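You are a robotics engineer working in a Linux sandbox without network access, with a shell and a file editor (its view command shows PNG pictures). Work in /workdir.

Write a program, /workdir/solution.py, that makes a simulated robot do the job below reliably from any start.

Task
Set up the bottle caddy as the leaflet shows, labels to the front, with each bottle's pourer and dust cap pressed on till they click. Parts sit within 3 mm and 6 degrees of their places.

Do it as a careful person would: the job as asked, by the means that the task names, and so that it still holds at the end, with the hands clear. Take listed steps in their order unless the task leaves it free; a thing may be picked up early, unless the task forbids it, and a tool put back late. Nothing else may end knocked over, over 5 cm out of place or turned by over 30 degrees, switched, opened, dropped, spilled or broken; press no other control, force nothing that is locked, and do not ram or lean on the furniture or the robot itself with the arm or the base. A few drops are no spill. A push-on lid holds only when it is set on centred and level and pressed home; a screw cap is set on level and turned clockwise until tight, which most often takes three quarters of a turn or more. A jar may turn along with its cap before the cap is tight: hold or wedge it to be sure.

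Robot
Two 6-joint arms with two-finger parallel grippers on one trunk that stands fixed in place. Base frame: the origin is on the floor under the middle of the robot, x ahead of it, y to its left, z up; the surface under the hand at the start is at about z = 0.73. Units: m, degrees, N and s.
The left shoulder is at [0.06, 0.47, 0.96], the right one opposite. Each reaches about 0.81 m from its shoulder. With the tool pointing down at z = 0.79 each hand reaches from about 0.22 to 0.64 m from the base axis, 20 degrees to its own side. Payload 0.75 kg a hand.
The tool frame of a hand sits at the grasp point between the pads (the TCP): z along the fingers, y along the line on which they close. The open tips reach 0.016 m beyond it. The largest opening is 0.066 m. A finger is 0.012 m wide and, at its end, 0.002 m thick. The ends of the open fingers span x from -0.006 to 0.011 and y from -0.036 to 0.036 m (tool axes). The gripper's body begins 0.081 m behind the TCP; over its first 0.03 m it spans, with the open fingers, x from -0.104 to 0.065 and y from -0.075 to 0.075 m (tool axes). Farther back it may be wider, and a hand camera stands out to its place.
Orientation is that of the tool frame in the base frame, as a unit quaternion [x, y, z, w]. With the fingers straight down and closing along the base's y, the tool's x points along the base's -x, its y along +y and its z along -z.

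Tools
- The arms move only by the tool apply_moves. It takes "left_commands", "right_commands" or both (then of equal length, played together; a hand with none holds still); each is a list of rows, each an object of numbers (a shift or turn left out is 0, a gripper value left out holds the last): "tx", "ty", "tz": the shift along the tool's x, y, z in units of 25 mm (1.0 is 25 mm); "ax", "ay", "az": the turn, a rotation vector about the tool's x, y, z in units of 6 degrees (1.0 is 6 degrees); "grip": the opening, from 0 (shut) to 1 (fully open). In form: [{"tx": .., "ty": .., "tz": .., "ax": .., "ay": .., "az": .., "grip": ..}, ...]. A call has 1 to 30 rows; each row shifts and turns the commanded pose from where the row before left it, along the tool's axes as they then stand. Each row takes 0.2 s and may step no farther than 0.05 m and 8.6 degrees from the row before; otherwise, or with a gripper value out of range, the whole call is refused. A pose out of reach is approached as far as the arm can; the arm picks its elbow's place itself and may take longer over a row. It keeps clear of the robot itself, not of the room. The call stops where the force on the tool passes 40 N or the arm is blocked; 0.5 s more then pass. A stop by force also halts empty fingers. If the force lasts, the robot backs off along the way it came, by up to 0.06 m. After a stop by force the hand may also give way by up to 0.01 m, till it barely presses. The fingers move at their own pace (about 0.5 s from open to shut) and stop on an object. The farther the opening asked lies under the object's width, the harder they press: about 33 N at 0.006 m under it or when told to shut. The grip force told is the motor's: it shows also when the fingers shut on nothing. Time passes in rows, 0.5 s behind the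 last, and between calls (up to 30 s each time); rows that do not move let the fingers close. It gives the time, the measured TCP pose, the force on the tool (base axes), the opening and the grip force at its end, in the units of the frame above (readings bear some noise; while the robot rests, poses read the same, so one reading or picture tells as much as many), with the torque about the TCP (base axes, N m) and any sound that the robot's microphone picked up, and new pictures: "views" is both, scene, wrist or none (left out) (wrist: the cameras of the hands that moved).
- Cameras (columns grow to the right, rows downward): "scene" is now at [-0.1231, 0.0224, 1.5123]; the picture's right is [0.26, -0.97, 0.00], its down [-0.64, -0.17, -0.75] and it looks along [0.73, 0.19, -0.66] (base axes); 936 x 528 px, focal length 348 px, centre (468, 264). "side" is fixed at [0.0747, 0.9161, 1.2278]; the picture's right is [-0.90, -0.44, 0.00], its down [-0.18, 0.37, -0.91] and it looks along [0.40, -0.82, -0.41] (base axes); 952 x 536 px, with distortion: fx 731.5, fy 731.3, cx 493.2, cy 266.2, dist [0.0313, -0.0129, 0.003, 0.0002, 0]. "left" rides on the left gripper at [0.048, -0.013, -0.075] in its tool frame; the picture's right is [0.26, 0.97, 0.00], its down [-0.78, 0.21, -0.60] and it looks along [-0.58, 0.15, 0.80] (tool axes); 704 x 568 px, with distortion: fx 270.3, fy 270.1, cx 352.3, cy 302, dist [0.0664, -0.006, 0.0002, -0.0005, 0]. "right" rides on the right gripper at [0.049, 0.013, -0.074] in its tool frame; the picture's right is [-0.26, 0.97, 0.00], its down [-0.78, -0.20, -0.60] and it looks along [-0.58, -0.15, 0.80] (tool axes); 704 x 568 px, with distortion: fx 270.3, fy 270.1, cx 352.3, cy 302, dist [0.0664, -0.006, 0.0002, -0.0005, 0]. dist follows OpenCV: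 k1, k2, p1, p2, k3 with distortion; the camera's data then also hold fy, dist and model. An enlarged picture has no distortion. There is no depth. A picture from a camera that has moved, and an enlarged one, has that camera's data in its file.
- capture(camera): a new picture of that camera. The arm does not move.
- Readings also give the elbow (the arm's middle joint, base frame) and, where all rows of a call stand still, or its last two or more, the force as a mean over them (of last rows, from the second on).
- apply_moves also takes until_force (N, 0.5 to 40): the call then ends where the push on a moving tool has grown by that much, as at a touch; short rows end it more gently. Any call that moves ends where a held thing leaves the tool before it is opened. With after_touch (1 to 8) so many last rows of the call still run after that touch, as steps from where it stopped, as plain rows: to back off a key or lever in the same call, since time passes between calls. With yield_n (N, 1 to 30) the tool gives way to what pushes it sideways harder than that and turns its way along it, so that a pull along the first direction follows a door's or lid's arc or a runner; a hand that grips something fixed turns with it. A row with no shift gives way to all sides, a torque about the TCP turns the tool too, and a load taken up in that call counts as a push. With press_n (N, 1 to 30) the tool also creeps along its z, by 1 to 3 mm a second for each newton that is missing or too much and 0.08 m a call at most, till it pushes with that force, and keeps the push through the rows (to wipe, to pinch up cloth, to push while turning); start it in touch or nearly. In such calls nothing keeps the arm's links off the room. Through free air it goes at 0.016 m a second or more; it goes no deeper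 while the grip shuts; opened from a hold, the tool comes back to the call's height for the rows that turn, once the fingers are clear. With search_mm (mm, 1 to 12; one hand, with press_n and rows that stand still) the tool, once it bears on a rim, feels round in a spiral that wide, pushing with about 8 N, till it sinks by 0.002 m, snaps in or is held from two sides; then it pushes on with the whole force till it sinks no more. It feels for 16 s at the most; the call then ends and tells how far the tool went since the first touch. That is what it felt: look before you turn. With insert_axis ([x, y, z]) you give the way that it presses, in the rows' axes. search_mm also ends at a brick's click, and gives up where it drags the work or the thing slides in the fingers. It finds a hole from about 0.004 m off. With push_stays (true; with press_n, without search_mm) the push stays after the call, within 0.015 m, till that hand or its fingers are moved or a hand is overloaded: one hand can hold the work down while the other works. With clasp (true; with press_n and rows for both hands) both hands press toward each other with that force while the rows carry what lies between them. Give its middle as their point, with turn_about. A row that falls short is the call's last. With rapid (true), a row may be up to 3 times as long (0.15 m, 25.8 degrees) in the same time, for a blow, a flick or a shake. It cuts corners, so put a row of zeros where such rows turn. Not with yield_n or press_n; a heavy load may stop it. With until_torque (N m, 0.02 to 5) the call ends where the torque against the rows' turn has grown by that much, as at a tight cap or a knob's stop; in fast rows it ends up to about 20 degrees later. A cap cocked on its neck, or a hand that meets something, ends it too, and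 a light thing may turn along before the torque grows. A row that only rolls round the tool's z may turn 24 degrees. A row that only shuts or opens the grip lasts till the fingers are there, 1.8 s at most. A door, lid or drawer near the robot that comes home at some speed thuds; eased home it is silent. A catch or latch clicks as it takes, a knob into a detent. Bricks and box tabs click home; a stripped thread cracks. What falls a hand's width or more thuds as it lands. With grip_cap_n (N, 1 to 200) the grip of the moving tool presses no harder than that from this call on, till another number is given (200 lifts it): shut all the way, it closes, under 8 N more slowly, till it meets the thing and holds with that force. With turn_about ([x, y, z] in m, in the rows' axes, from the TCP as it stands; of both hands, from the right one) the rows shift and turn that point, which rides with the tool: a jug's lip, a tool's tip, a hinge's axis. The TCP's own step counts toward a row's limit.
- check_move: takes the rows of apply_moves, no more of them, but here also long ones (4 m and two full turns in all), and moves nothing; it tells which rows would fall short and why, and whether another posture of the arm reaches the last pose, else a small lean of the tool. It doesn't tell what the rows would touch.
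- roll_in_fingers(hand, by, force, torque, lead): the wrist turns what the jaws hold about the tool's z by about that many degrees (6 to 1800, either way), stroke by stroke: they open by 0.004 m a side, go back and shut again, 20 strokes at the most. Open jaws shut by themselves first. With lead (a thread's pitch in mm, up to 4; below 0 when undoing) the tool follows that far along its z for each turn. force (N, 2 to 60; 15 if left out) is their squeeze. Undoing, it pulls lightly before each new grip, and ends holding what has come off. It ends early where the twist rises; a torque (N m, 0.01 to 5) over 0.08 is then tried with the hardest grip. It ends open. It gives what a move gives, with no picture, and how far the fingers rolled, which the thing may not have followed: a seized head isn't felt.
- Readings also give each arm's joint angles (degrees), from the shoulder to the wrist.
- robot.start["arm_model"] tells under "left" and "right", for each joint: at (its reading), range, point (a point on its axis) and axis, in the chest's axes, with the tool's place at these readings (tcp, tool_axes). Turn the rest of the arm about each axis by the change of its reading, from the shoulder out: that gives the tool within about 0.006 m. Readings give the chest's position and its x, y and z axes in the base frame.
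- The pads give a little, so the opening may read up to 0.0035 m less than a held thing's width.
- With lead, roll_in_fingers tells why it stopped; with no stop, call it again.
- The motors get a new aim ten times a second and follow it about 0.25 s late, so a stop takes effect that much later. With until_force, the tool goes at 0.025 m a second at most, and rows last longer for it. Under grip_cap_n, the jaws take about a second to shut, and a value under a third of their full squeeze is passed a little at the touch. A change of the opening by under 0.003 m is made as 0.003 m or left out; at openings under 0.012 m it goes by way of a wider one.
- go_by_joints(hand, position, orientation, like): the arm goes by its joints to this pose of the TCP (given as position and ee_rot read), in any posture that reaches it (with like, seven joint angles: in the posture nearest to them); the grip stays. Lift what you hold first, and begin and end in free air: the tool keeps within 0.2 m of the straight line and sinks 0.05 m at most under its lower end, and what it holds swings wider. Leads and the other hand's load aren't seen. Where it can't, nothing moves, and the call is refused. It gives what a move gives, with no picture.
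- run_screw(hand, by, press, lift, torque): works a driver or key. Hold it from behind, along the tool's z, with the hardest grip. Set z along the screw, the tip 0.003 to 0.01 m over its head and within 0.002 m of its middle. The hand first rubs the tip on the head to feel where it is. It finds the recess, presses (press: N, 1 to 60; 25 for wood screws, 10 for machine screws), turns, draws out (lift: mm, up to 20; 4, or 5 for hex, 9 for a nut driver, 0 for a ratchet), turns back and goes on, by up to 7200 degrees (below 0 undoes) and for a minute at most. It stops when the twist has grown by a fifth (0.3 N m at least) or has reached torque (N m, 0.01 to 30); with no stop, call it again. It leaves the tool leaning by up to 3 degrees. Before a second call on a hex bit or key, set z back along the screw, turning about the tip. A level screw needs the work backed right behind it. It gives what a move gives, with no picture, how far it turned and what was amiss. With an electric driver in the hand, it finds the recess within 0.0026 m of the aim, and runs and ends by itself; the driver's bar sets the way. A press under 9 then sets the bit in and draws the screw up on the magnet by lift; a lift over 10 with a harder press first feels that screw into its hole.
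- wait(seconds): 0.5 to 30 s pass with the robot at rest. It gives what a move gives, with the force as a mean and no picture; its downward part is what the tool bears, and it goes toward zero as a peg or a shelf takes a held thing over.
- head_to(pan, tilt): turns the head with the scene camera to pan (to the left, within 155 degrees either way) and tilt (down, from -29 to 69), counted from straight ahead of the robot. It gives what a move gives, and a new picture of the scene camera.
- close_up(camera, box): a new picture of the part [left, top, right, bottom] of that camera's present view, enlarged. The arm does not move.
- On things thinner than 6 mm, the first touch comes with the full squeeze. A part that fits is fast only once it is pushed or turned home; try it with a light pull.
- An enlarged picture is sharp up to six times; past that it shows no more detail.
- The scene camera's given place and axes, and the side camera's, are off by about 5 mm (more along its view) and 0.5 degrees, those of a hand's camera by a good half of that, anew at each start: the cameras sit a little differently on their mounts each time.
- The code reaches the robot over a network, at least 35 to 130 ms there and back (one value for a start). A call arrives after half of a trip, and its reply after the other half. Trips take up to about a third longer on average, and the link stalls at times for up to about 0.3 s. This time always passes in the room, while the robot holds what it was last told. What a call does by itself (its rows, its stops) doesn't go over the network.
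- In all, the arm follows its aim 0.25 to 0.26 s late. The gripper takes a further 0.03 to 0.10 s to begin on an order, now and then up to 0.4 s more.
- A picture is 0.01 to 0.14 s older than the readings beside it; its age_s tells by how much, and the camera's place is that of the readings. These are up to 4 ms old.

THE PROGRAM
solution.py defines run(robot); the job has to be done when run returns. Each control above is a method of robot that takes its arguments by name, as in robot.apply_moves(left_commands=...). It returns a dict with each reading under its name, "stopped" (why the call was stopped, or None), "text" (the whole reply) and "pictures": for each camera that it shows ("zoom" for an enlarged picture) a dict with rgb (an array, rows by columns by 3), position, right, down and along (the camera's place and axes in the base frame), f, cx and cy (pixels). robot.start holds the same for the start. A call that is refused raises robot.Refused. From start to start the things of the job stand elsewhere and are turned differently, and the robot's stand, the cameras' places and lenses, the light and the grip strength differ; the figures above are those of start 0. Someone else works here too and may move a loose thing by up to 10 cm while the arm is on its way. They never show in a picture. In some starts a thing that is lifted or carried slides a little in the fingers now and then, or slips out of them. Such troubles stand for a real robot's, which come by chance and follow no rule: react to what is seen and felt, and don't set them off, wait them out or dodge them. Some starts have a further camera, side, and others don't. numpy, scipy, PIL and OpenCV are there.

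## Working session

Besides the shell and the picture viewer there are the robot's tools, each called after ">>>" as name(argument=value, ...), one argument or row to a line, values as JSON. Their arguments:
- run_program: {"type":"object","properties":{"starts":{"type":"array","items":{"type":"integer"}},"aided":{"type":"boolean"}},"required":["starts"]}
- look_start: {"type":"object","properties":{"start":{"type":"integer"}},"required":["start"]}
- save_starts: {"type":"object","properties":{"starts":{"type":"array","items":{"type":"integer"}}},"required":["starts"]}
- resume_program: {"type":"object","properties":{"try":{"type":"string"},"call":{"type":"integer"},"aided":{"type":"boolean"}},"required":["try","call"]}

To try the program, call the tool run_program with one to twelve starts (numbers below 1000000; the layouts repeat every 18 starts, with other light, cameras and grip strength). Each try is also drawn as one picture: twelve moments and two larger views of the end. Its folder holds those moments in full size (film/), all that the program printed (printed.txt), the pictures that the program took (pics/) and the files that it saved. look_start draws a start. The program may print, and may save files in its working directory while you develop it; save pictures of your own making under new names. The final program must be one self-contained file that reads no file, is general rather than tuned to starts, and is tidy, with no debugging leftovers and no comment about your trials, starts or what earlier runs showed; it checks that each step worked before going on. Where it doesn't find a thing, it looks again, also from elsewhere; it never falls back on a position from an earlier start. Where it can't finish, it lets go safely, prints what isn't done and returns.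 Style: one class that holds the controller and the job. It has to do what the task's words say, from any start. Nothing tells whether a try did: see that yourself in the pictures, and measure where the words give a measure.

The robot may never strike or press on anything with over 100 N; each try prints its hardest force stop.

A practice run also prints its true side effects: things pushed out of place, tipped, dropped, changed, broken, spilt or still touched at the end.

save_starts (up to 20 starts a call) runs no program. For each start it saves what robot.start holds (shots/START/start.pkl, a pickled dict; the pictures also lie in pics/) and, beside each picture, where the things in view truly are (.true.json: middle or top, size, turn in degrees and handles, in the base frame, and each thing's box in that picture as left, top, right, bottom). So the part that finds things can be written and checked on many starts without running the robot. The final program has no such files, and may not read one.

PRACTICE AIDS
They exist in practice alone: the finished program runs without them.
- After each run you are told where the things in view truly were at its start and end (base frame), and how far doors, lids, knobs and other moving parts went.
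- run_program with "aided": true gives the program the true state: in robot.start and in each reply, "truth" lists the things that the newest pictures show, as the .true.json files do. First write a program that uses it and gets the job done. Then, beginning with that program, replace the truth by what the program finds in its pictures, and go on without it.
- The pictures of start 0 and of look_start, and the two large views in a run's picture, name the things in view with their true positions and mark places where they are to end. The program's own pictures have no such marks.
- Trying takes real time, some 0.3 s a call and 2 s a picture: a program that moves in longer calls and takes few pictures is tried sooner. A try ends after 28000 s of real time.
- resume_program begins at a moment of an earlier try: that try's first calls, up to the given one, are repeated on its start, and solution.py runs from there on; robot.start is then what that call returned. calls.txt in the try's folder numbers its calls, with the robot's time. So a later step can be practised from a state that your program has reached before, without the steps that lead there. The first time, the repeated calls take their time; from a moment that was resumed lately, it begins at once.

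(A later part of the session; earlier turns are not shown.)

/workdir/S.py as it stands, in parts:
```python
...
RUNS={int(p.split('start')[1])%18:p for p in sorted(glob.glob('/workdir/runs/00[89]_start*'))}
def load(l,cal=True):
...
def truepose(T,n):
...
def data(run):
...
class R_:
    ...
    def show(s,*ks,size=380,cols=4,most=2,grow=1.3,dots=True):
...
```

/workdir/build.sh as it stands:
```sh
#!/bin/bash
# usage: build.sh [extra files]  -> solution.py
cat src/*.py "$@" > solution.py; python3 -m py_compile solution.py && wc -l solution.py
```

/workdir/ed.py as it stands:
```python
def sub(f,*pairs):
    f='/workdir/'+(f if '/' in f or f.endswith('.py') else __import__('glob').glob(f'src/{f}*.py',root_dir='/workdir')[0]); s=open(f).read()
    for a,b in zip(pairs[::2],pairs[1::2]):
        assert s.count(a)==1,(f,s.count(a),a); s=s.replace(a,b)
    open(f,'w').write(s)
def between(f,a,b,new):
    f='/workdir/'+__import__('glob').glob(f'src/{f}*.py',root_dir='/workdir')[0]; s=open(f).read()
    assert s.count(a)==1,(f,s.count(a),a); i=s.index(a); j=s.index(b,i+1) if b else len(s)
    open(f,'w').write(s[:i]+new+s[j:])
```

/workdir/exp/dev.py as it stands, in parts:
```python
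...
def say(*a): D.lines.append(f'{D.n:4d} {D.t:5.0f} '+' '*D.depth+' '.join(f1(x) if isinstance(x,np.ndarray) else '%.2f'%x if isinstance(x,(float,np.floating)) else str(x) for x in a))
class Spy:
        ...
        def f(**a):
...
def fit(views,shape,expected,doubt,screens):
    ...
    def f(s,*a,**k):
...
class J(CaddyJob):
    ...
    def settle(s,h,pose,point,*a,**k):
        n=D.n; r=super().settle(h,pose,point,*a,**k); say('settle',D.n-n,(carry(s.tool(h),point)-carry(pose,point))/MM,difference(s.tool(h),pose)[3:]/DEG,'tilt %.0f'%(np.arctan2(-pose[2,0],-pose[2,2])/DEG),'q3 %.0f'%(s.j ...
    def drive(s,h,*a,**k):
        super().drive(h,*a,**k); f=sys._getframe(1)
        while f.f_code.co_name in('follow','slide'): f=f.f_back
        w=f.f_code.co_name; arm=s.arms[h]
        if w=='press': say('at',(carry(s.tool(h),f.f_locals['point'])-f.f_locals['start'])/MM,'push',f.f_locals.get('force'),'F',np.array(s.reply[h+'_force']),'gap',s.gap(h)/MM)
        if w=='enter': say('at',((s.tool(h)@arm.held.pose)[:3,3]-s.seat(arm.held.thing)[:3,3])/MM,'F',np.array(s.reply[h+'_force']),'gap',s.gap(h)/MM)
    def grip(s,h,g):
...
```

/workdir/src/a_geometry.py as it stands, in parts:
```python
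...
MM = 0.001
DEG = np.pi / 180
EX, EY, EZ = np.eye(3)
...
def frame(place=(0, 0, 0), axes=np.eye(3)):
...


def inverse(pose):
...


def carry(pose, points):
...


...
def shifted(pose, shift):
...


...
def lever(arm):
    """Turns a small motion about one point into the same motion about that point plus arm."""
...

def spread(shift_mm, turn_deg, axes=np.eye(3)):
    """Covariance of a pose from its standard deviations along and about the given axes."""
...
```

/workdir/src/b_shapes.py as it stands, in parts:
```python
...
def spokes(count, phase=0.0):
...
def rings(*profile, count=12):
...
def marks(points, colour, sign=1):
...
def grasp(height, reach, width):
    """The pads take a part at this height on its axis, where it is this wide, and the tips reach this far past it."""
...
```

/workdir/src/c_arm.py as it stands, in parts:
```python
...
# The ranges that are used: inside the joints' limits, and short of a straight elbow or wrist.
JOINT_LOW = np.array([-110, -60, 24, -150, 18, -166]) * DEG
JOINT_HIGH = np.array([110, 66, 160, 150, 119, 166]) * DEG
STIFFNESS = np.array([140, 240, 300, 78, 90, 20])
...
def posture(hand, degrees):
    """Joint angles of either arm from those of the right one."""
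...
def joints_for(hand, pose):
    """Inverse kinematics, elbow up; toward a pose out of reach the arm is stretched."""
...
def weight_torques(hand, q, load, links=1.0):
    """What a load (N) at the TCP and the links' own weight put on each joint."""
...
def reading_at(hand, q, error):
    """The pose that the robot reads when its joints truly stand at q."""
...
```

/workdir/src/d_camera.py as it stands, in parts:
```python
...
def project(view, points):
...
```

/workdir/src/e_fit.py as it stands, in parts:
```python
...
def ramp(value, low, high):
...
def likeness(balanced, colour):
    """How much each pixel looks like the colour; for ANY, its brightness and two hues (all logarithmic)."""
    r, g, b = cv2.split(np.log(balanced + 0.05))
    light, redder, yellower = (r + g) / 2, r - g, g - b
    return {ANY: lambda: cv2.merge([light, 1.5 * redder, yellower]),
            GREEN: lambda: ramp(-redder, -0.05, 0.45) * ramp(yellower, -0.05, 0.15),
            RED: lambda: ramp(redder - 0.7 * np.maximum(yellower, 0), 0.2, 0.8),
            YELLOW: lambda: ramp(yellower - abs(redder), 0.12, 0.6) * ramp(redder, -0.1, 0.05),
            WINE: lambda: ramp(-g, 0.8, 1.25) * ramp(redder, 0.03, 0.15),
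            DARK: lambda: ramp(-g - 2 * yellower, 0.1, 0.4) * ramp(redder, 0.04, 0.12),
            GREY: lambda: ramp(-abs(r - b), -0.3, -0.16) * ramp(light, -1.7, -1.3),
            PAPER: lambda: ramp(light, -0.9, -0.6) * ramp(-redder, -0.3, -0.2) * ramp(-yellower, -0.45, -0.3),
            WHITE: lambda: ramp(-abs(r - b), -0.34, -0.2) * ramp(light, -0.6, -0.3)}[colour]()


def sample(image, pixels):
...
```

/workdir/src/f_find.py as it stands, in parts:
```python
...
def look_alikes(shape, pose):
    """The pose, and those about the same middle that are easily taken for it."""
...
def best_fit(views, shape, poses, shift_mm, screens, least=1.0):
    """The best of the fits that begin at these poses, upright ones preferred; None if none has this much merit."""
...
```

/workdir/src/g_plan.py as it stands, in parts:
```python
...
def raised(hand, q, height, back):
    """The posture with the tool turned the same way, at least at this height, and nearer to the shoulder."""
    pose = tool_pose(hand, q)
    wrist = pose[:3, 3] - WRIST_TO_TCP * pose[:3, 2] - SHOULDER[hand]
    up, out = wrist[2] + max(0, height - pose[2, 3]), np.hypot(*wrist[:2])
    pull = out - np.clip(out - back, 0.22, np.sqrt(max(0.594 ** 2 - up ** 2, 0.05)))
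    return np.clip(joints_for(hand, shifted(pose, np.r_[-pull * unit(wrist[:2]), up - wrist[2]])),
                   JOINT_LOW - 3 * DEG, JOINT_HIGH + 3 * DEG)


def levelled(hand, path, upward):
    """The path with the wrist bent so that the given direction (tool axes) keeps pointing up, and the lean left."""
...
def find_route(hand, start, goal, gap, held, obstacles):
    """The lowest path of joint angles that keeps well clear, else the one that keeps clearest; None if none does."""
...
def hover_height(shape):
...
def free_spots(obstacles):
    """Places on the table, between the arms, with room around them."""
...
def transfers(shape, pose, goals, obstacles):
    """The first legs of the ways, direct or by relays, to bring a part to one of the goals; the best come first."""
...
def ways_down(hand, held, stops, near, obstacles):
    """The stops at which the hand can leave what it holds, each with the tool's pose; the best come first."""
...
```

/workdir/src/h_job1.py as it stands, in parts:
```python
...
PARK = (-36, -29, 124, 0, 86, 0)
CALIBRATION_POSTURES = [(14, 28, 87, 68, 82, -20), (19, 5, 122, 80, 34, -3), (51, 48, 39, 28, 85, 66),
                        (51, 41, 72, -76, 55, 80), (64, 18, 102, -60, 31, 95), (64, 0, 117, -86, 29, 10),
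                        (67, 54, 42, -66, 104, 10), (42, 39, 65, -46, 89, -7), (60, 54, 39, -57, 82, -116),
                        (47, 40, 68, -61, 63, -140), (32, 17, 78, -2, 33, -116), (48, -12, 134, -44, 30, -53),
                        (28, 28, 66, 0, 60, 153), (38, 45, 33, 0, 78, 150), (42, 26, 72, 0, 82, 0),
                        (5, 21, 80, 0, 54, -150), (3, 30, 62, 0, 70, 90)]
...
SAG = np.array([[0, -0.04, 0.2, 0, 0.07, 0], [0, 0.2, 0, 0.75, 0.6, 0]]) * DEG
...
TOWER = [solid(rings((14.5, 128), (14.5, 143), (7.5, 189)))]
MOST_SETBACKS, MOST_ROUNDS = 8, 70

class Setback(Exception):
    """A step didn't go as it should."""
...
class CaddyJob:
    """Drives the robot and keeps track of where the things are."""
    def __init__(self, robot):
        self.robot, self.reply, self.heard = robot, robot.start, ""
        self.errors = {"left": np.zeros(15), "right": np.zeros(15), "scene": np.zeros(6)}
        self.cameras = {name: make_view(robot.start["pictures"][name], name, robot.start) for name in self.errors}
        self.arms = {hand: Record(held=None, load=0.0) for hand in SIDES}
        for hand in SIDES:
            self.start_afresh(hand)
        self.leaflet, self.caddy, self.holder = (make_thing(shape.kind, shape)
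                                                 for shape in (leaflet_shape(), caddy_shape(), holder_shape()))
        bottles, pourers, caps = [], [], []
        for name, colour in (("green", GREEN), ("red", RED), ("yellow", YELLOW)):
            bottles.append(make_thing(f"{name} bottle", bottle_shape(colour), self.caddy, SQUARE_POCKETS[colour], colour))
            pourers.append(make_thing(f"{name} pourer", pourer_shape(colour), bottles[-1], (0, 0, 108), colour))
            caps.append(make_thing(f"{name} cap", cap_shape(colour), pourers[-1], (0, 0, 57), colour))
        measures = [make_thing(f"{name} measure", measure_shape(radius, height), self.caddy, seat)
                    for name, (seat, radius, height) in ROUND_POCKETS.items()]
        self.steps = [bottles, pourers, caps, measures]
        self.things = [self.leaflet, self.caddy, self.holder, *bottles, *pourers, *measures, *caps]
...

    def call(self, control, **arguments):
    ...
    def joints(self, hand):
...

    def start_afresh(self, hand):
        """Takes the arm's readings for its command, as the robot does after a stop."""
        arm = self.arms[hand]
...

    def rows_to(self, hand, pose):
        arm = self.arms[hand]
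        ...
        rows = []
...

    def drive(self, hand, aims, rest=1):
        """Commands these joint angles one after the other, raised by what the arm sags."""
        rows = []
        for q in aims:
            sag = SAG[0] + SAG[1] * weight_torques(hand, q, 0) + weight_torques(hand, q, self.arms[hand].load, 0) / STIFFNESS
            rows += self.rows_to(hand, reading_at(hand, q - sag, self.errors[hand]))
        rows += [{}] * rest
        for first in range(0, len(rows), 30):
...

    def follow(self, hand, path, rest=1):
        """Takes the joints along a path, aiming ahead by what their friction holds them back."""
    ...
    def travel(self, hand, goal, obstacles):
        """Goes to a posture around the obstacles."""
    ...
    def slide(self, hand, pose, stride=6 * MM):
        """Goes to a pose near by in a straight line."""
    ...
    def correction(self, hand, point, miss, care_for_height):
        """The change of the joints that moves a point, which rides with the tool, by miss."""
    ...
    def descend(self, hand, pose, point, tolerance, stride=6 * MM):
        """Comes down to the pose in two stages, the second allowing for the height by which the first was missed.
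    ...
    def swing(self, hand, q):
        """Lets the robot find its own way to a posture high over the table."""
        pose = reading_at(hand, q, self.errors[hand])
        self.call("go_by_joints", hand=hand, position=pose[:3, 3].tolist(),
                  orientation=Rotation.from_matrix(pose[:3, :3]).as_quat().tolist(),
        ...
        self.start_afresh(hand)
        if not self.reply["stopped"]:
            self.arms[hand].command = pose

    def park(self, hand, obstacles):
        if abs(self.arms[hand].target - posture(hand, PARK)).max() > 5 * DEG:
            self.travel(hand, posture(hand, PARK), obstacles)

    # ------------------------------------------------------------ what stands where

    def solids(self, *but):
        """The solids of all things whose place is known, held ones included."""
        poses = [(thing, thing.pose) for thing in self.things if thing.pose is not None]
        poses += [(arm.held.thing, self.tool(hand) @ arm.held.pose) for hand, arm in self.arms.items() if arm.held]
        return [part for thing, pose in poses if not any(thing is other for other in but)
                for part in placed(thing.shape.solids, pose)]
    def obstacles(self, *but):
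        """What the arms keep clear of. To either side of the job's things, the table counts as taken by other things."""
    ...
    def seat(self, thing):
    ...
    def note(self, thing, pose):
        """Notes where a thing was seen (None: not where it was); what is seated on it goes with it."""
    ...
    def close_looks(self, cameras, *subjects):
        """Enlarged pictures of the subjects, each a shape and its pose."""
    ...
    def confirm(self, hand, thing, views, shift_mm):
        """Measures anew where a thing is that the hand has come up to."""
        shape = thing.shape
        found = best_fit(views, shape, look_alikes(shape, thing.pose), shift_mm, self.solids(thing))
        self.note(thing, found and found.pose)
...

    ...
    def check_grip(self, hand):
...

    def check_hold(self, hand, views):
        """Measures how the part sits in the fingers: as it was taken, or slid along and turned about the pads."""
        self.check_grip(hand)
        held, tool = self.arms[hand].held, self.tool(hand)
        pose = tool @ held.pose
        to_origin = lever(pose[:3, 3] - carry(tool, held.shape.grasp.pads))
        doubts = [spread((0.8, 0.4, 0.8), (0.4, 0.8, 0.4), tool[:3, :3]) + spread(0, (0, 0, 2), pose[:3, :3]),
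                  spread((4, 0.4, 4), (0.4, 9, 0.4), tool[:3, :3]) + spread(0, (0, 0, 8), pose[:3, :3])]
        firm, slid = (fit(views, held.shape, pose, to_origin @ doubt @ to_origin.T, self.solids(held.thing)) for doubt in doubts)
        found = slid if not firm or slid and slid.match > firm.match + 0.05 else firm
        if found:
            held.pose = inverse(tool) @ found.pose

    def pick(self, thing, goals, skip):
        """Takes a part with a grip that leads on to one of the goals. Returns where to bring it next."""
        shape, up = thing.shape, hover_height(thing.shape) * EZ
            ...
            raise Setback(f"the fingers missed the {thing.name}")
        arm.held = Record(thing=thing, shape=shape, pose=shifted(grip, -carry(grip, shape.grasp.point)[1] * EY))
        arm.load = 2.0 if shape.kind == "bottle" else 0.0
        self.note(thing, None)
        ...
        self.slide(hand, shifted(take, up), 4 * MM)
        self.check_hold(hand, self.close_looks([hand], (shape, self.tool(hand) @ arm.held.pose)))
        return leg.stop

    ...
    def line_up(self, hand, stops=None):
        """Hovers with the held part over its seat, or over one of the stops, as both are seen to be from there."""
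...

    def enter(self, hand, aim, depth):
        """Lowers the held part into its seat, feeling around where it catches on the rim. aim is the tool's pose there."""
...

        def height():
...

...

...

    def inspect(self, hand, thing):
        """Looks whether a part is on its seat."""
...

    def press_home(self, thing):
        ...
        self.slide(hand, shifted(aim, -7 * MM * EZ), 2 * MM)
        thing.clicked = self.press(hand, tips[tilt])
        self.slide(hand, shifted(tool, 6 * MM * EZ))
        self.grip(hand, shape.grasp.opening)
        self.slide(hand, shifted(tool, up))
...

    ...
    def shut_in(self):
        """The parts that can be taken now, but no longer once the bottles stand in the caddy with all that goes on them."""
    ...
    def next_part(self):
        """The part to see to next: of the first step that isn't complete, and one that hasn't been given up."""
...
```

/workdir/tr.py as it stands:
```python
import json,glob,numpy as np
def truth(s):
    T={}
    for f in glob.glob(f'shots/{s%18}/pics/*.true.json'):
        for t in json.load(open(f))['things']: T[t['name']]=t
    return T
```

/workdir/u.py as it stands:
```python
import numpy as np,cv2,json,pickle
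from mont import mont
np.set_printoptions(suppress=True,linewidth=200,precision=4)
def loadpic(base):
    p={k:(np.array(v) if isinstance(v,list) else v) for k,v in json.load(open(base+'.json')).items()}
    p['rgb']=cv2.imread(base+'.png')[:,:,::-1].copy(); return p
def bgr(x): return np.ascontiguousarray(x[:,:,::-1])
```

View /workdir/v/a.png

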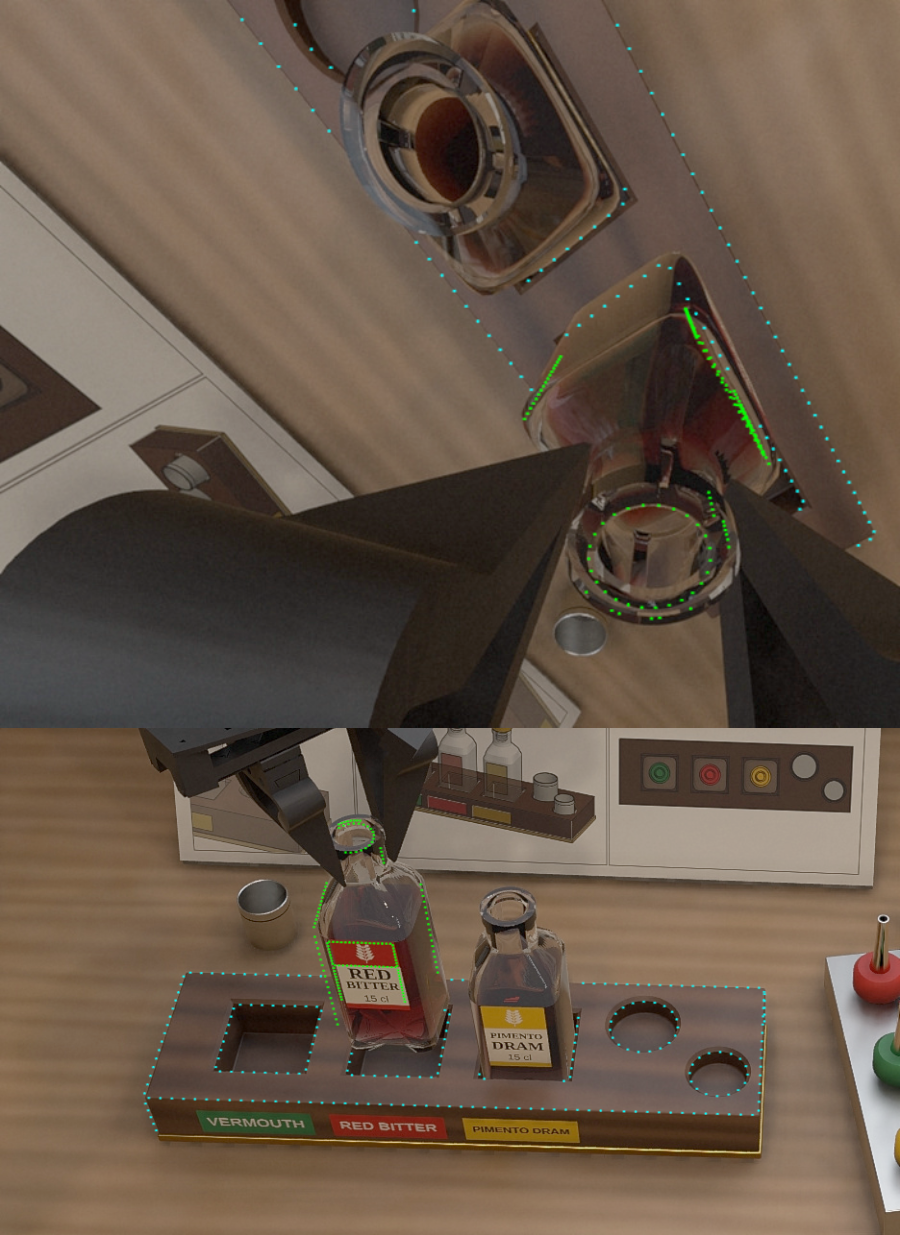

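```bash
cd /workdir && cat > exp/p3.py <<'E'
from S import *
import sys,time
JOINT_LOW[2]=float(sys.argv[1])*DEG
for l in eval(sys.argv[2]):
    j=CaddyJob(Record(start=pickle.load(open('shots/0/start.pkl','rb'))))
    T=pickle.load(open(RUNS[l]+'/data.pkl','rb'))['T']; s=f'{l}:'; t0=time.time(); last=None
    for t in j.things: j.note(t,truepose(T,t.name))
    for _ in range(40):
        t=j.next_part()
        if not t: break
        goals=[j.seat(t)]
        if t.shape.kind=='bottle':
            for o in j.shut_in(): t,goals=o,[frame(p) for p in free_spots(j.obstacles())]; s+=' *'; break
        if t is not last: s+=' |'+''.join(w[0] for w in t.name.split())
        last=t; leg=None; ob=j.obstacles(t)
        for i,leg in enumerate(transfers(t.shape,t.pose,goals,ob)):
            up=hover_height(t.shape)*EZ; a=joints_for(leg.hand,shifted(leg.take,up)); w=ways_down(leg.hand,leg.held,[leg.stop],a,ob)
            if not w: continue
            b=joints_for(leg.hand,shifted(w[0][1],up))
            if find_route(leg.hand,a,b,t.shape.grasp.width,leg.held,ob) is not None and find_route(leg.hand,posture(leg.hand,PARK),a,t.shape.grasp.opening,None,j.obstacles()) is not None: break
        if leg is None: s+=' NONE'; j.note(t,goals[0])
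        else: s+=f' {leg.hand[0].upper()}{np.arccos(-leg.take[2,2].round(5))/DEG:.0f}'+(f'#{i}' if i else ''); j.note(t,leg.stop)
        t.clicked=t.seated
    print(s,round(time.time()-t0),flush=True)
E
./py - <<'E'
from ed import *
sub('g_',"0.594 ** 2","0.578 ** 2")
E
(./py exp/p3.py 45 "range(0,18,2)" & ./py exp/p3.py 45 "range(1,18,2)"; wait) 2>&1 | sort -n
```

```text
0: |gb L0 |rb L0 |yb L0 |yp R9 L0 |rp R45 |gp R27 |yc R0 L0 |rc R0 R45 |gc R27 |lm L18 |sm L27 8
1: |yb L45 |rb L27 |gb L18 |gp R0 L9 |rp R45 |yp R36 |gc R18 L9 |rc R45 |yc R36 |sm L9 R18 |lm R36 9
2: |yb L18 R27 |rb L0 R36 |gb L27 |gp R45 |rp R36 |yp R27 |gc R45 |rc R18 |yc R27 |sm R18 |lm L27 R27 9
3: |yb L36 |rb L18 |gb L9 |gp R0 L9 |rp R9 L27 |yp R36 |gc R18 L27 |rc R54 |yc R27 |sm R9 |lm R36 9
4: * |lm L36 |yb L9 |rb L0 |gb L0 |gp R9 L0 |rp R27 L9 |yp L36 |gc R9 L36 |rc R0 L9 |yc R36 L18 |sm L18 |lm R45 9
5: * |sm L36 |yb L27 |rb L18 |gb L0 |gp R0 L9 |rp R45 |yp R27 |gc R27 L9 |rc L36 |yc R27 |sm R0 |lm L0 R18 9
6: |yb L27 |rb L18 |gb L18 |gp R0 L18 |rp R45 |yp R27 |gc R0 L18 |rc R45 |yc R27 |sm L36 |lm R36 7
7: |yb L36 |rb L27 |gb L27 |gp R0 L27 |rp R18 L36 |yp R36 |gc R36 L27 |rc R9 |yc R36 |sm R9 |lm R18 7
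8: |yb L9 R27 |rb L63 |gb L27 L27 |gp R0 L27 |rp R45 |yp R36 |gc R0 L27 |rc R45 |yc R36 |sm R9 |lm R27 10
9: * |sm L27 |yb L9 R9 |rb L27 |gb L18 |gp R36 |rp R27 |yp R9 |gc R9 |rc R27 |yc R9 |sm R0 |lm L0 R18 12
10: |yb L27 |rb L18 |gb L9 |gp R0 L9 |rp R45 |yp R27 |gc R18 L9 |rc R27 |yc R27 |sm L0 R0 |lm L0 R18 7
11: |yb L54 |rb L36 |gb L18 |gp R0 L27 |rp R9 L36 |yp R45 |gc R36 L27 |rc R18 L36 |yc R45 |sm L0 R18 |lm L0 R36 9
12: |gb L18 R18 |rb L36 |yb L0 L27 |yp R0 L27 |rp R36 |gp R18 |yc R18 |rc R18 |gc R27 |lm L18 |sm L18 10
13: * |sm R36 |yb L0 R18 |rb L45 |gb L27 |gp R45 |rp R27 |yp R18 |gc R0 L27 |rc R36 |yc R9 |sm R27 |lm R36 10
14: |yb L45 |rb L36 |gb L36 |gp R0 L36 |rp R54 |yp R36 |gc R9 L36 |rc R54 |yc R27 |sm R0 |lm L0 R18 9
15: |yb L45 |rb L36 |gb L27 |gp R0 L27 |rp R0 L36 |yp R45 |gc R9 L27 |rc R0 L36 |yc R45 |sm R18 |lm R36 8
16: |yb L45 |rb L27 |gb L18 |gp R0 L18 |rp R54 |yp R36 |gc R27 L18 |rc R18 |yc R36 |sm L0 R9 |lm R27 8
17: |yb L18 R27 |rb L54 |gb L27 |gp R0 L36 |rp R45 |yp R36 |gc R9 L36 |rc R45 |yc R9 |sm R9 |lm L0 R27 9
```

```bash
cd /workdir && ./py - <<'E'
from ed import *
sub('c_',"[-110, -60, 24, -150, 18, -166]","[-110, -60, 44, -150, 18, -166]")
sub('h_',"(51, 48, 39, 28, 85, 66)","(51, 43, 49, 28, 80, 66)","(67, 54, 42, -66, 104, 10)","(67, 50, 50, -66, 102, 10)","(60, 54, 39, -57, 82, -116)","(60, 49, 49, -57, 80, -116)","(38, 45, 33, 0, 78, 150)","(38, 37, 49, 0, 70, 150)",
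"Record(held=None, load=0.0)","Record(held=None, load=0.0, astray=False)")
between('h_','    def start_afresh','    def rows_to','''    def command_for(self, hand, q):
        """The pose to command so that the joints, for all their sag, come to these angles."""
        sag = SAG[0] + SAG[1] * weight_torques(hand, q, 0) + weight_torques(hand, q, self.arms[hand].load, 0) / STIFFNESS
        return reading_at(hand, q - sag, self.errors[hand])

    def start_afresh(self, hand):
        """Guesses the arm's command from where it stands, as is needed after a stop."""
        arm = self.arms[hand]
        arm.target = arm.trimmed = arm.aim = self.joints(hand)
        arm.command, arm.trim, arm.trend, arm.astray = self.command_for(hand, arm.aim), np.zeros(6), np.zeros(6), True

''')
between('h_','    def drive','        rows += [{}] * rest','''    def drive(self, hand, aims, rest=1):
        """Commands these joint angles one after the other."""
        rows = [row for q in aims for row in self.rows_to(hand, self.command_for(hand, q))]
        self.arms[hand].aim = aims[-1]
''')
sub('h_','''        if not self.reply["stopped"]:
            self.arms[hand].command = pose
''','''        if not self.reply["stopped"]:
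            self.arms[hand].command, self.arms[hand].astray = pose, False
''','''        pose = reading_at(hand, q, self.errors[hand])
        self.call("go_by''','''        pose = self.command_for(hand, q)
        self.call("go_by''','Lets the robot find its own way to a posture high over the table."""','Lets the robot find its own way to a posture high over the table. After that its command is known."""')
between('h_','    def park','    # -----','''    def park(self, hand, obstacles):
        """Takes the arm out of the way and out of the scene camera's view; a held bottle stays upright."""
        arm, goal = self.arms[hand], posture(hand, PARK)
        if arm.held and arm.held.shape.kind == "bottle":
            goal = levelled(hand, np.array([goal] * 3), arm.held.pose[:3, 2])[0][1]
        if abs(arm.target - goal).max() > 5 * DEG:
            self.travel(hand, goal, obstacles)
        if arm.astray:
            self.swing(hand, goal)

''')
sub('h_','''        found = best_fit(views, shape, look_alikes(shape, thing.pose), shift_mm, self.solids(thing))''','''        poses = look_alikes(shape, thing.pose) if thing.base else [thing.pose]
        found = best_fit(views, shape, poses, shift_mm, self.solids(thing))''')
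between('h_','    def check_hold','    def pick','''    def check_hold(self, hand, views):
        """Measures how the part sits in the fingers: as it was taken or last seen, or slid along and turned about the pads."""
        self.check_grip(hand)
        held, tool = self.arms[hand].held, self.tool(hand)
        fits = []
        for pose, (shift, pitch, roll, odds) in itertools.product(np.unique([tool @ held.taken, tool @ held.pose], axis=0), HOLDS):
            to_origin = lever(pose[:3, 3] - carry(tool, held.shape.grasp.pads))
            doubt = spread((shift, 0.4, shift), (0.4, pitch, 0.4), tool[:3, :3]) + spread(0, (0, 0, roll), pose[:3, :3])
            found = fit(views, held.shape, pose, to_origin @ doubt @ to_origin.T, self.solids(held.thing))
            if found and abs(carry(inverse(tool) @ found.pose, held.shape.grasp.point)[1]) < 2.5 * MM:
                fits.append((found.match + odds, found.pose))
        if fits:
            held.pose = inverse(tool) @ max(fits, key=lambda entry: entry[0])[1]

''')
sub('h_','MOST_SETBACKS, MOST','''# A part sits firm in the fingers or has slid: the doubt in mm, about the pads, about its axis, and a handicap on the match.
HOLDS = [(0.8, 0.8, 2, 0), (4, 9, 8, -0.05)]
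MOST_SETBACKS, MOST''',
'''        arm.held = Record(thing=thing, shape=shape, pose=shifted(grip, -carry(grip, shape.grasp.point)[1] * EY))
''','''        grip = shifted(grip, -carry(grip, shape.grasp.point)[1] * EY)
        arm.held = Record(thing=thing, shape=shape, pose=grip, taken=grip)
''','''        self.check_hold(hand, self.close_looks([hand], (shape, self.tool(hand) @ arm.held.pose)))
''','''        self.check_grip(hand)
''')
between('h_','    def enter','    def inspect','''    def height(self, hand, pose):
        """How far the held part is above this pose."""
        self.check_grip(hand)
        return (self.tool(hand) @ self.arms[hand].held.pose)[2, 3] - pose[2, 3]

    def land(self, hand, pose, aim, height):
        """Lowers the held part until it is within this height of the pose, or bears on something; aim is the tool's pose there."""
        for beyond in np.arange(0, 8, 2.5) * MM:
            self.slide(hand, shifted(aim, -beyond * EZ), 2.5 * MM)
            if self.height(hand, pose) < height:
                return

    def wiggle(self, hand, pose, height):
        """Circles with a part that has caught on something until it sinks under this height. Tells whether it did."""
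        arm, trim = self.arms[hand], self.arms[hand].trim.copy()
        for offset in rings((1.5, 0), (2.5, 0), (3.5, 0), count=6) * MM:
            if self.height(hand, pose) < height:
                return True
            arm.trim = trim + self.correction(hand, arm.held.pose[:3, 3], offset, 1)
            self.follow(hand, [arm.target])
        arm.trim = trim
        return False

    def enter(self, hand, pose):
        """Lowers the held part into its seat, feeling around where it catches on the rim."""
        held = self.arms[hand].held
        tip, entry = held.pose[:3, 3], held.shape.entry
        above = (entry + 4 * MM) * EZ
        for offset in np.vstack([np.zeros(3), 2 * MM * spokes(3, held.thing.setbacks / 2)]):
            aim = self.descend(hand, shifted(pose @ inverse(held.pose), above + offset), tip, 0.5 * MM)
            for depth in np.arange(3, 16, 3) * MM:
                self.settle(hand, shifted(aim, -depth * EZ), tip, 0.3 * MM, 2.5 * MM, tries=1)
            if self.wiggle(hand, pose, entry - 7 * MM):
                break
        else:
            raise Setback(f"the {held.thing.name} doesn't enter its seat")
        loose = 0 if held.thing.base is self.caddy else 4 * MM
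        self.land(hand, pose, shifted(aim, -above), loose + 1 * MM)
        if not self.wiggle(hand, pose, loose + 3.5 * MM):
            raise Setback(f"the {held.thing.name} sticks above its seat")

    def ease_off(self, hand):
        """Takes the aim back to where the arm stands, so that it no longer presses on anything."""
        arm, q = self.arms[hand], self.joints(hand)
        arm.target, arm.trimmed, arm.trim, arm.trend = q, q, np.zeros(6), np.zeros(6)
        self.drive(hand, np.linspace(arm.aim, q, 4)[1:])

    def press(self, hand, point):
        """Pushes straight down, harder and harder, until there is a click. Tells whether there was one."""
        q, start, trim = self.joints(hand), carry(self.tool(hand), point), np.zeros(6)
        for force in np.arange(12, 39, 2.0):
            if "snap" in self.heard:
                break
            self.drive(hand, [q + trim + weight_torques(hand, q, force, 0) / STIFFNESS])
            miss = start - carry(self.tool(hand), point)
            if miss[2] > 8 * MM or np.linalg.norm(miss[:2]) > 6 * MM or np.linalg.norm(self.reply[f"{hand}_force"]) > 37:
                break
            trim += 0.7 * self.correction(hand, point, miss * (1, 1, 0), 1)
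        return "snap" in self.heard

    def let_go(self, hand):
        """Opens the fingers and rises clear of the part."""
        arm = self.arms[hand]
        shape, arm.load = arm.held.shape, 0.0
        self.ease_off(hand)
        tool, arm.held = self.tool(hand), None
        self.grip(hand, shape.grasp.opening)
        self.slide(hand, shifted(tool, hover_height(shape) * EZ))

    def set_down(self, hand, stops):
        """Leaves the held part on the table."""
        held = self.arms[hand].held
        pose = self.line_up(hand, stops)
        aim = self.descend(hand, shifted(pose @ inverse(held.pose), 5 * MM * EZ), held.pose[:3, 3], 1.2 * MM)
        self.land(hand, pose, shifted(aim, -5 * MM * EZ), -1.5 * MM)
        self.note(held.thing, pose)
        self.let_go(hand)
        self.confirm(hand, held.thing, self.close_looks([hand, "scene"], (held.shape, pose)), 3)

    def insert(self, hand):
        """Puts the held part on its seat; a pourer or a cap is pressed on in the same grip."""
        thing, pose = self.arms[hand].held.thing, self.line_up(hand)
        self.heard = ""
        self.enter(hand, pose)
        clicked = thing.base is not self.caddy and self.press(hand, thing.shape.grasp.pads)
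        self.note(thing, self.seat(thing))
        self.let_go(hand)
        thing.clicked, thing.was_seated = clicked and "pop" not in self.heard, True
        self.inspect(hand, thing)

''')
sub('h_','''        thing.clicked = self.press(hand, tips[tilt])
''','''        thing.clicked = self.press(hand, tips[tilt])
        self.ease_off(hand)
''')
sub('exp/dev.py',"while f.f_code.co_name in('follow','slide'): f=f.f_back","while f.f_code.co_name in('follow','slide') or f.f_code.co_name=='settle' and f.f_locals['tries']==1: f=f.f_back",
"if w=='enter': say('at',((s.tool(h)@arm.held.pose)[:3,3]-s.seat(arm.held.thing)[:3,3])/MM,","if w in('enter','land','wiggle'): say(w,((s.tool(h)@arm.held.pose)[:3,3]-f.f_locals['pose'][:3,3])/MM,",
"*a,**k); say('settle',","*a,**k); k.get('tries') or say('settle',")
E
grep -n "SETB\|find\|pick " runs/012_start3/log.txt | cut -c1-140 | sed -n 14,60p
```

```text
14: 100   191 find yellow cap #132-154 [477.6 -263.5 738.4] up -0.00 m 0.72 t 0.99
15: 103   191 pick yellow bottle
16: 107   276  fit#168 pick yellow bottle [-0.2 -0.3 -0.0 0.0 -0.0 -0.8] m 0.68 t 0.68 s 0.99 true-fit [-4.7 -0.0 -0.8] yaw -1 tilt 0
39: 140   323 pick red bottle
40: 144   330  fit#192 pick red bottle [-0.2 -0.6 0.1 0.0 0.0 -1.8] m 0.58 t 0.86 s 1.00 true-fit [-4.4 -0.1 0.1] yaw -1 tilt 0
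51: 155   345  !! SETBACK the caddy isn't where it was
54: 162   358 find caddy #210-216 [518.5 40.4 729.6] up 1.00 m 0.58 t 0.91
55: 162   358 find yellow bottle #216-217 [515.0 5.9 739.5] up 1.00 m 0.52 t 0.39
86: 192   414   !! SETBACK the red bottle doesn't enter its seat
95: 215   456 pick green bottle
96: 219   463  fit#251 pick green bottle [0.3 0.2 0.1 0.0 -0.0 -0.6] m 0.51 t 0.80 s 1.00 true-fit [-5.3 -0.7 0.5] yaw 0 tilt 0
132: 259   525   !! SETBACK the green bottle doesn't enter its seat
164: 304   599   !! SETBACK the green bottle doesn't enter its seat
173: 328   643 pick red bottle
174: 332   651  fit#305 pick red bottle [0.2 -0.0 -0.2 0.0 -0.0 -0.0] m 0.61 t 0.75 s 1.00 true-fit [-4.0 1.2 0.4] yaw -1 tilt 0
210: 383   724   !! SETBACK the red bottle doesn't enter its seat
222: 408   767   !! SETBACK the red bottle sticks above its seat
231: 432   810 pick green bottle
232: 436   819  fit#359 pick green bottle [-0.1 0.1 0.2 -0.0 -0.0 -0.0] m 0.49 t 0.53 s 1.00 true-fit [-4.6 0.9 -0.2] yaw -1 tilt 0
268: 484   889   !! SETBACK the green bottle doesn't enter its seat
300: 526   960   !! SETBACK the green bottle doesn't enter its seat
310: 564  1012 find green bottle #413-462 NONE
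311: 568  1028 find green bottle #462-494 NONE
312: 572  1046 find green bottle #494-526 NONE
313: 576  1061 find green bottle #526-558 NONE
314: 580  1077 find green bottle #558-590 NONE
315: 584  1096 find green bottle #590-622 NONE
316: 595  1126 find green bottle #622-684 NONE
317: 599  1153 find green bottle #684-716 NONE
318: 603  1170 find green bottle #716-748 NONE
319: 607  1193 find green bottle #748-780 NONE
320: 611  1212 find green bottle #780-812 NONE
321: 611  1212 pick red bottle
322: 615  1227  fit#812 pick red bottle [0.1 0.0 -0.2 0.0 0.0 0.2] m 0.58 t 0.71 s 1.00 true-fit [-3.8 1.0 0.4] yaw -1 tilt 0
358: 670  1306   !! SETBACK the red bottle doesn't enter its seat
360: 682  1319 find green bottle #831-880 NONE
368: 705  1354 find green bottle #896-942 NONE
369: 705  1354 pick red bottle
370: 709  1367  fit#942 pick red bottle [-0.2 -0.4 -0.1 -0.0 0.0 -0.6] m 0.54 t 0.70 s 1.00 true-fit [-4.4 0.6 0.3] yaw 1 tilt 0
410: 758  1439   !! SETBACK the red bottle doesn't enter its seat
412: 769  1452 find green bottle #965-1011 NONE
414: 777  1452 find green bottle #1023-1069 NONE
415: 787  1489 find green bottle #1069-1112 NONE
416: 795  1504 find green bottle #1112-1157 NONE
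417: 807  1528 find green bottle #1157-1206 NONE
418: 817  1550 find green bottle #1206-1255 NONE
419: 827  1569 find green bottle #1255-1304 NONE
```

```bash
cd /workdir && sed -n 301,310p runs/012_start3/log.txt | cut -c1-160; cat > /tmp/a.py <<'E'
from S import *
np.set_printoptions(precision=2)
r=R_('012_start3')
ks=[]
for k in range(398,462):
    f=r.fits[k]
    if f['r'] and 'bottle' in f['name'] and np.linalg.norm(f['r']['pose'][:2,3]-[.3,-.03])<.03: print(k,f['name'],f['why'],f['r']['pose'][:3,3]*1e3,round(f['r']['match'],2),round(f['r']['tint'],2),round(f['r']['sight'],2)); ks.append(k)
r.show(*ks[-7:-3],ks[-1],cols=4)
E
./py /tmp/a.py
```

```text
 526   960 back_off
 532   972 put_aside left
 532   972  set_down left
 536   984   fit#396 check_hold green bottle [-0.5 1.3 -0.1 0.6 0.2 0.9] m 0.57 t 0.44 s 0.90 true-fit [-4.4 0.6 0.4] yaw 0 tilt 1
 536   984   fit#397 check_hold green bottle [-1.0 1.9 -0.7 1.2 0.6 1.0] m 0.62 t 0.44 s 0.90 true-fit [-4.4 0.6 1.0] yaw -0 tilt 1
 539   989   settle 3 [0.4 0.9 12.5] [-0.4 -0.2 -0.2] tilt 2 q3 57
 549   999   settle 10 [1.7 -0.3 10.5] [-0.3 -0.4 -0.1] tilt 2 q3 58
 554  1005   fit#398 set_down green bottle [1.8 -0.5 -0.1 0.0 -0.0 0.7] m 0.63 t 0.40 s 1.00 true-fit [-3.8 0.5 0.1] yaw -1 tilt 0
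 558  1012 fit#402 survey green bottle [-0.0 -0.3 0.1 0.0 0.0 0.4] m 0.68 t 0.05 s 1.00 true-fit [-3.8 0.8 0.1] yaw -1 tilt 0
 564  1012 find green bottle #413-462 NONE
398 green bottle set_down [301.83 -30.53 729.86] 0.63 0.4 1.0
402 green bottle survey [301.79 -30.82 729.92] 0.68 0.05 1.0
```

View /workdir/v/a.png

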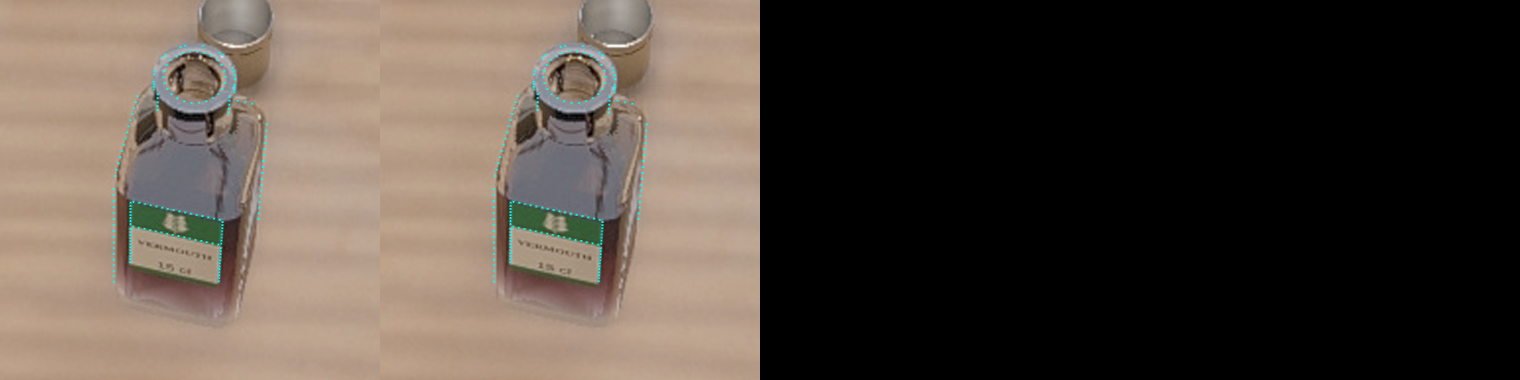

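```bash
cd /workdir && ./py - <<'E'
from ed import *
sub('e_',"WINE: lambda: ramp(-g, 0.8, 1.25) * ramp(redder, 0.03, 0.15),","WINE: lambda: ramp(-g + 4 * np.clip(0.14 - yellower, 0, 0.14), 0.8, 1.25) * ramp(redder, 0.03, 0.15),")
E
cat > /tmp/a.py <<'E'
from S import *
r=R_('012_start3')
for k in (398,402,168,192,251):
    f=r.fit(k); print(k,f.r.tint,fit(f.V,f.shape,f.expected,f.doubt,f.screens).tint)
f=r.fit(402); v=f.V[1]; P=project(v,carry(f.r.pose,f.shape.marks[:24,:3])); b=np.log(sample(v.rgb,P[None])[0]/v.white+.05); print(np.c_[b[:,1],b[:,0]-b[:,1],b[:,1]-b[:,2]].round(2).T)
E
./py /tmp/a.py; ./build.sh exp/dev.py
```

```text
398 0.39844531925010246 0.42945806389408453
402 0.04926764922292561 0.10257948706715311
168 0.6807407284985579 0.6902627551766194
192 0.8577198752259113 0.907453049772552
251 0.8037666464034392 0.8219966639061363
[[-1.29 -0.77 -0.77 -0.76 -1.05 -0.32 -0.37 -0.37 -0.72 -0.85 -0.77 -0.73 -0.73 -0.8  -1.15 -0.77 -0.69 -0.75 -0.76 -0.76 -0.77 -0.79 -0.77 -0.73]
 [ 0.26 -0.02  0.   -0.01 -0.33  0.15  0.15  0.14  0.06  0.04  0.   -0.02  0.   -0.02 -0.13 -0.03  0.12  0.    0.03  0.02  0.   -0.02 -0.03  0.05]
 [ 0.26 -0.09 -0.11 -0.08  0.34  0.17  0.21  0.15 -0.06 -0.08 -0.11 -0.06 -0.07 -0.12  0.24 -0.1  -0.05 -0.1  -0.1  -0.11 -0.09 -0.12 -0.11 -0.08]]
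1772 solution.py
```

```bash
cd /workdir && ./py - <<'E'
from ed import *
sub('e_',"WINE: lambda: ramp(-g + 4 * np.clip(0.14 - yellower, 0, 0.14), 0.8, 1.25) * ramp(redder, 0.03, 0.15),","""WINE: lambda: np.maximum(ramp(-g, 0.8, 1.25) * ramp(redder, 0.03, 0.15),
                                     0.6 * ramp(-g, 0.4, 0.65) * ramp(-yellower, -0.1, 0)),""")
E
./build.sh exp/dev.py; cat exp/s1.py
```

```text
1773 solution.py
from S import *
import sys,time
class O(CaddyJob):
    def __init__(s,V,e):
        st=pickle.load(open('shots/0/start.pkl','rb')); super().__init__(Record(start=st)); s.errors=e
        s.cameras={c:next(v for v in V if v.camera==c) for c in e}
    def close_looks(s,*a): return []
    def lookouts(s): return []
for l in range(int(sys.argv[1]),18,2):
    V,T,e,P,log=load(l); balance(V); j=O(V,e); t=time.time(); j.level(V); [j.aimed(v) for v in V]; j.search(V,j.things); s=f'{l} {time.time()-t:.0f}s'
    g=truepose(T,'caddy')@inverse(j.caddy.pose)
    for th in j.things:
        tp=truepose(T,th.name)
        if th.pose is None: s+=f' | {th.name} NONE'; continue
        p=g@th.pose; d=np.linalg.norm(carry(p,th.shape.middle)-carry(tp,th.shape.middle))/MM
        a=abs(wrap(difference(p,tp)[5]*th.shape.turns))/th.shape.turns if th.shape.turns else np.arccos(min(1,abs(p[:3,2]@tp[:3,2]) if tp[2,2]<.5 else p[2,2]))
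        if d>4+4*(th.name=='leaflet') or a>5*DEG: s+=f' | {th.name} {d:.0f}mm {a/DEG:.0f}d'
    print(s,flush=True)
```

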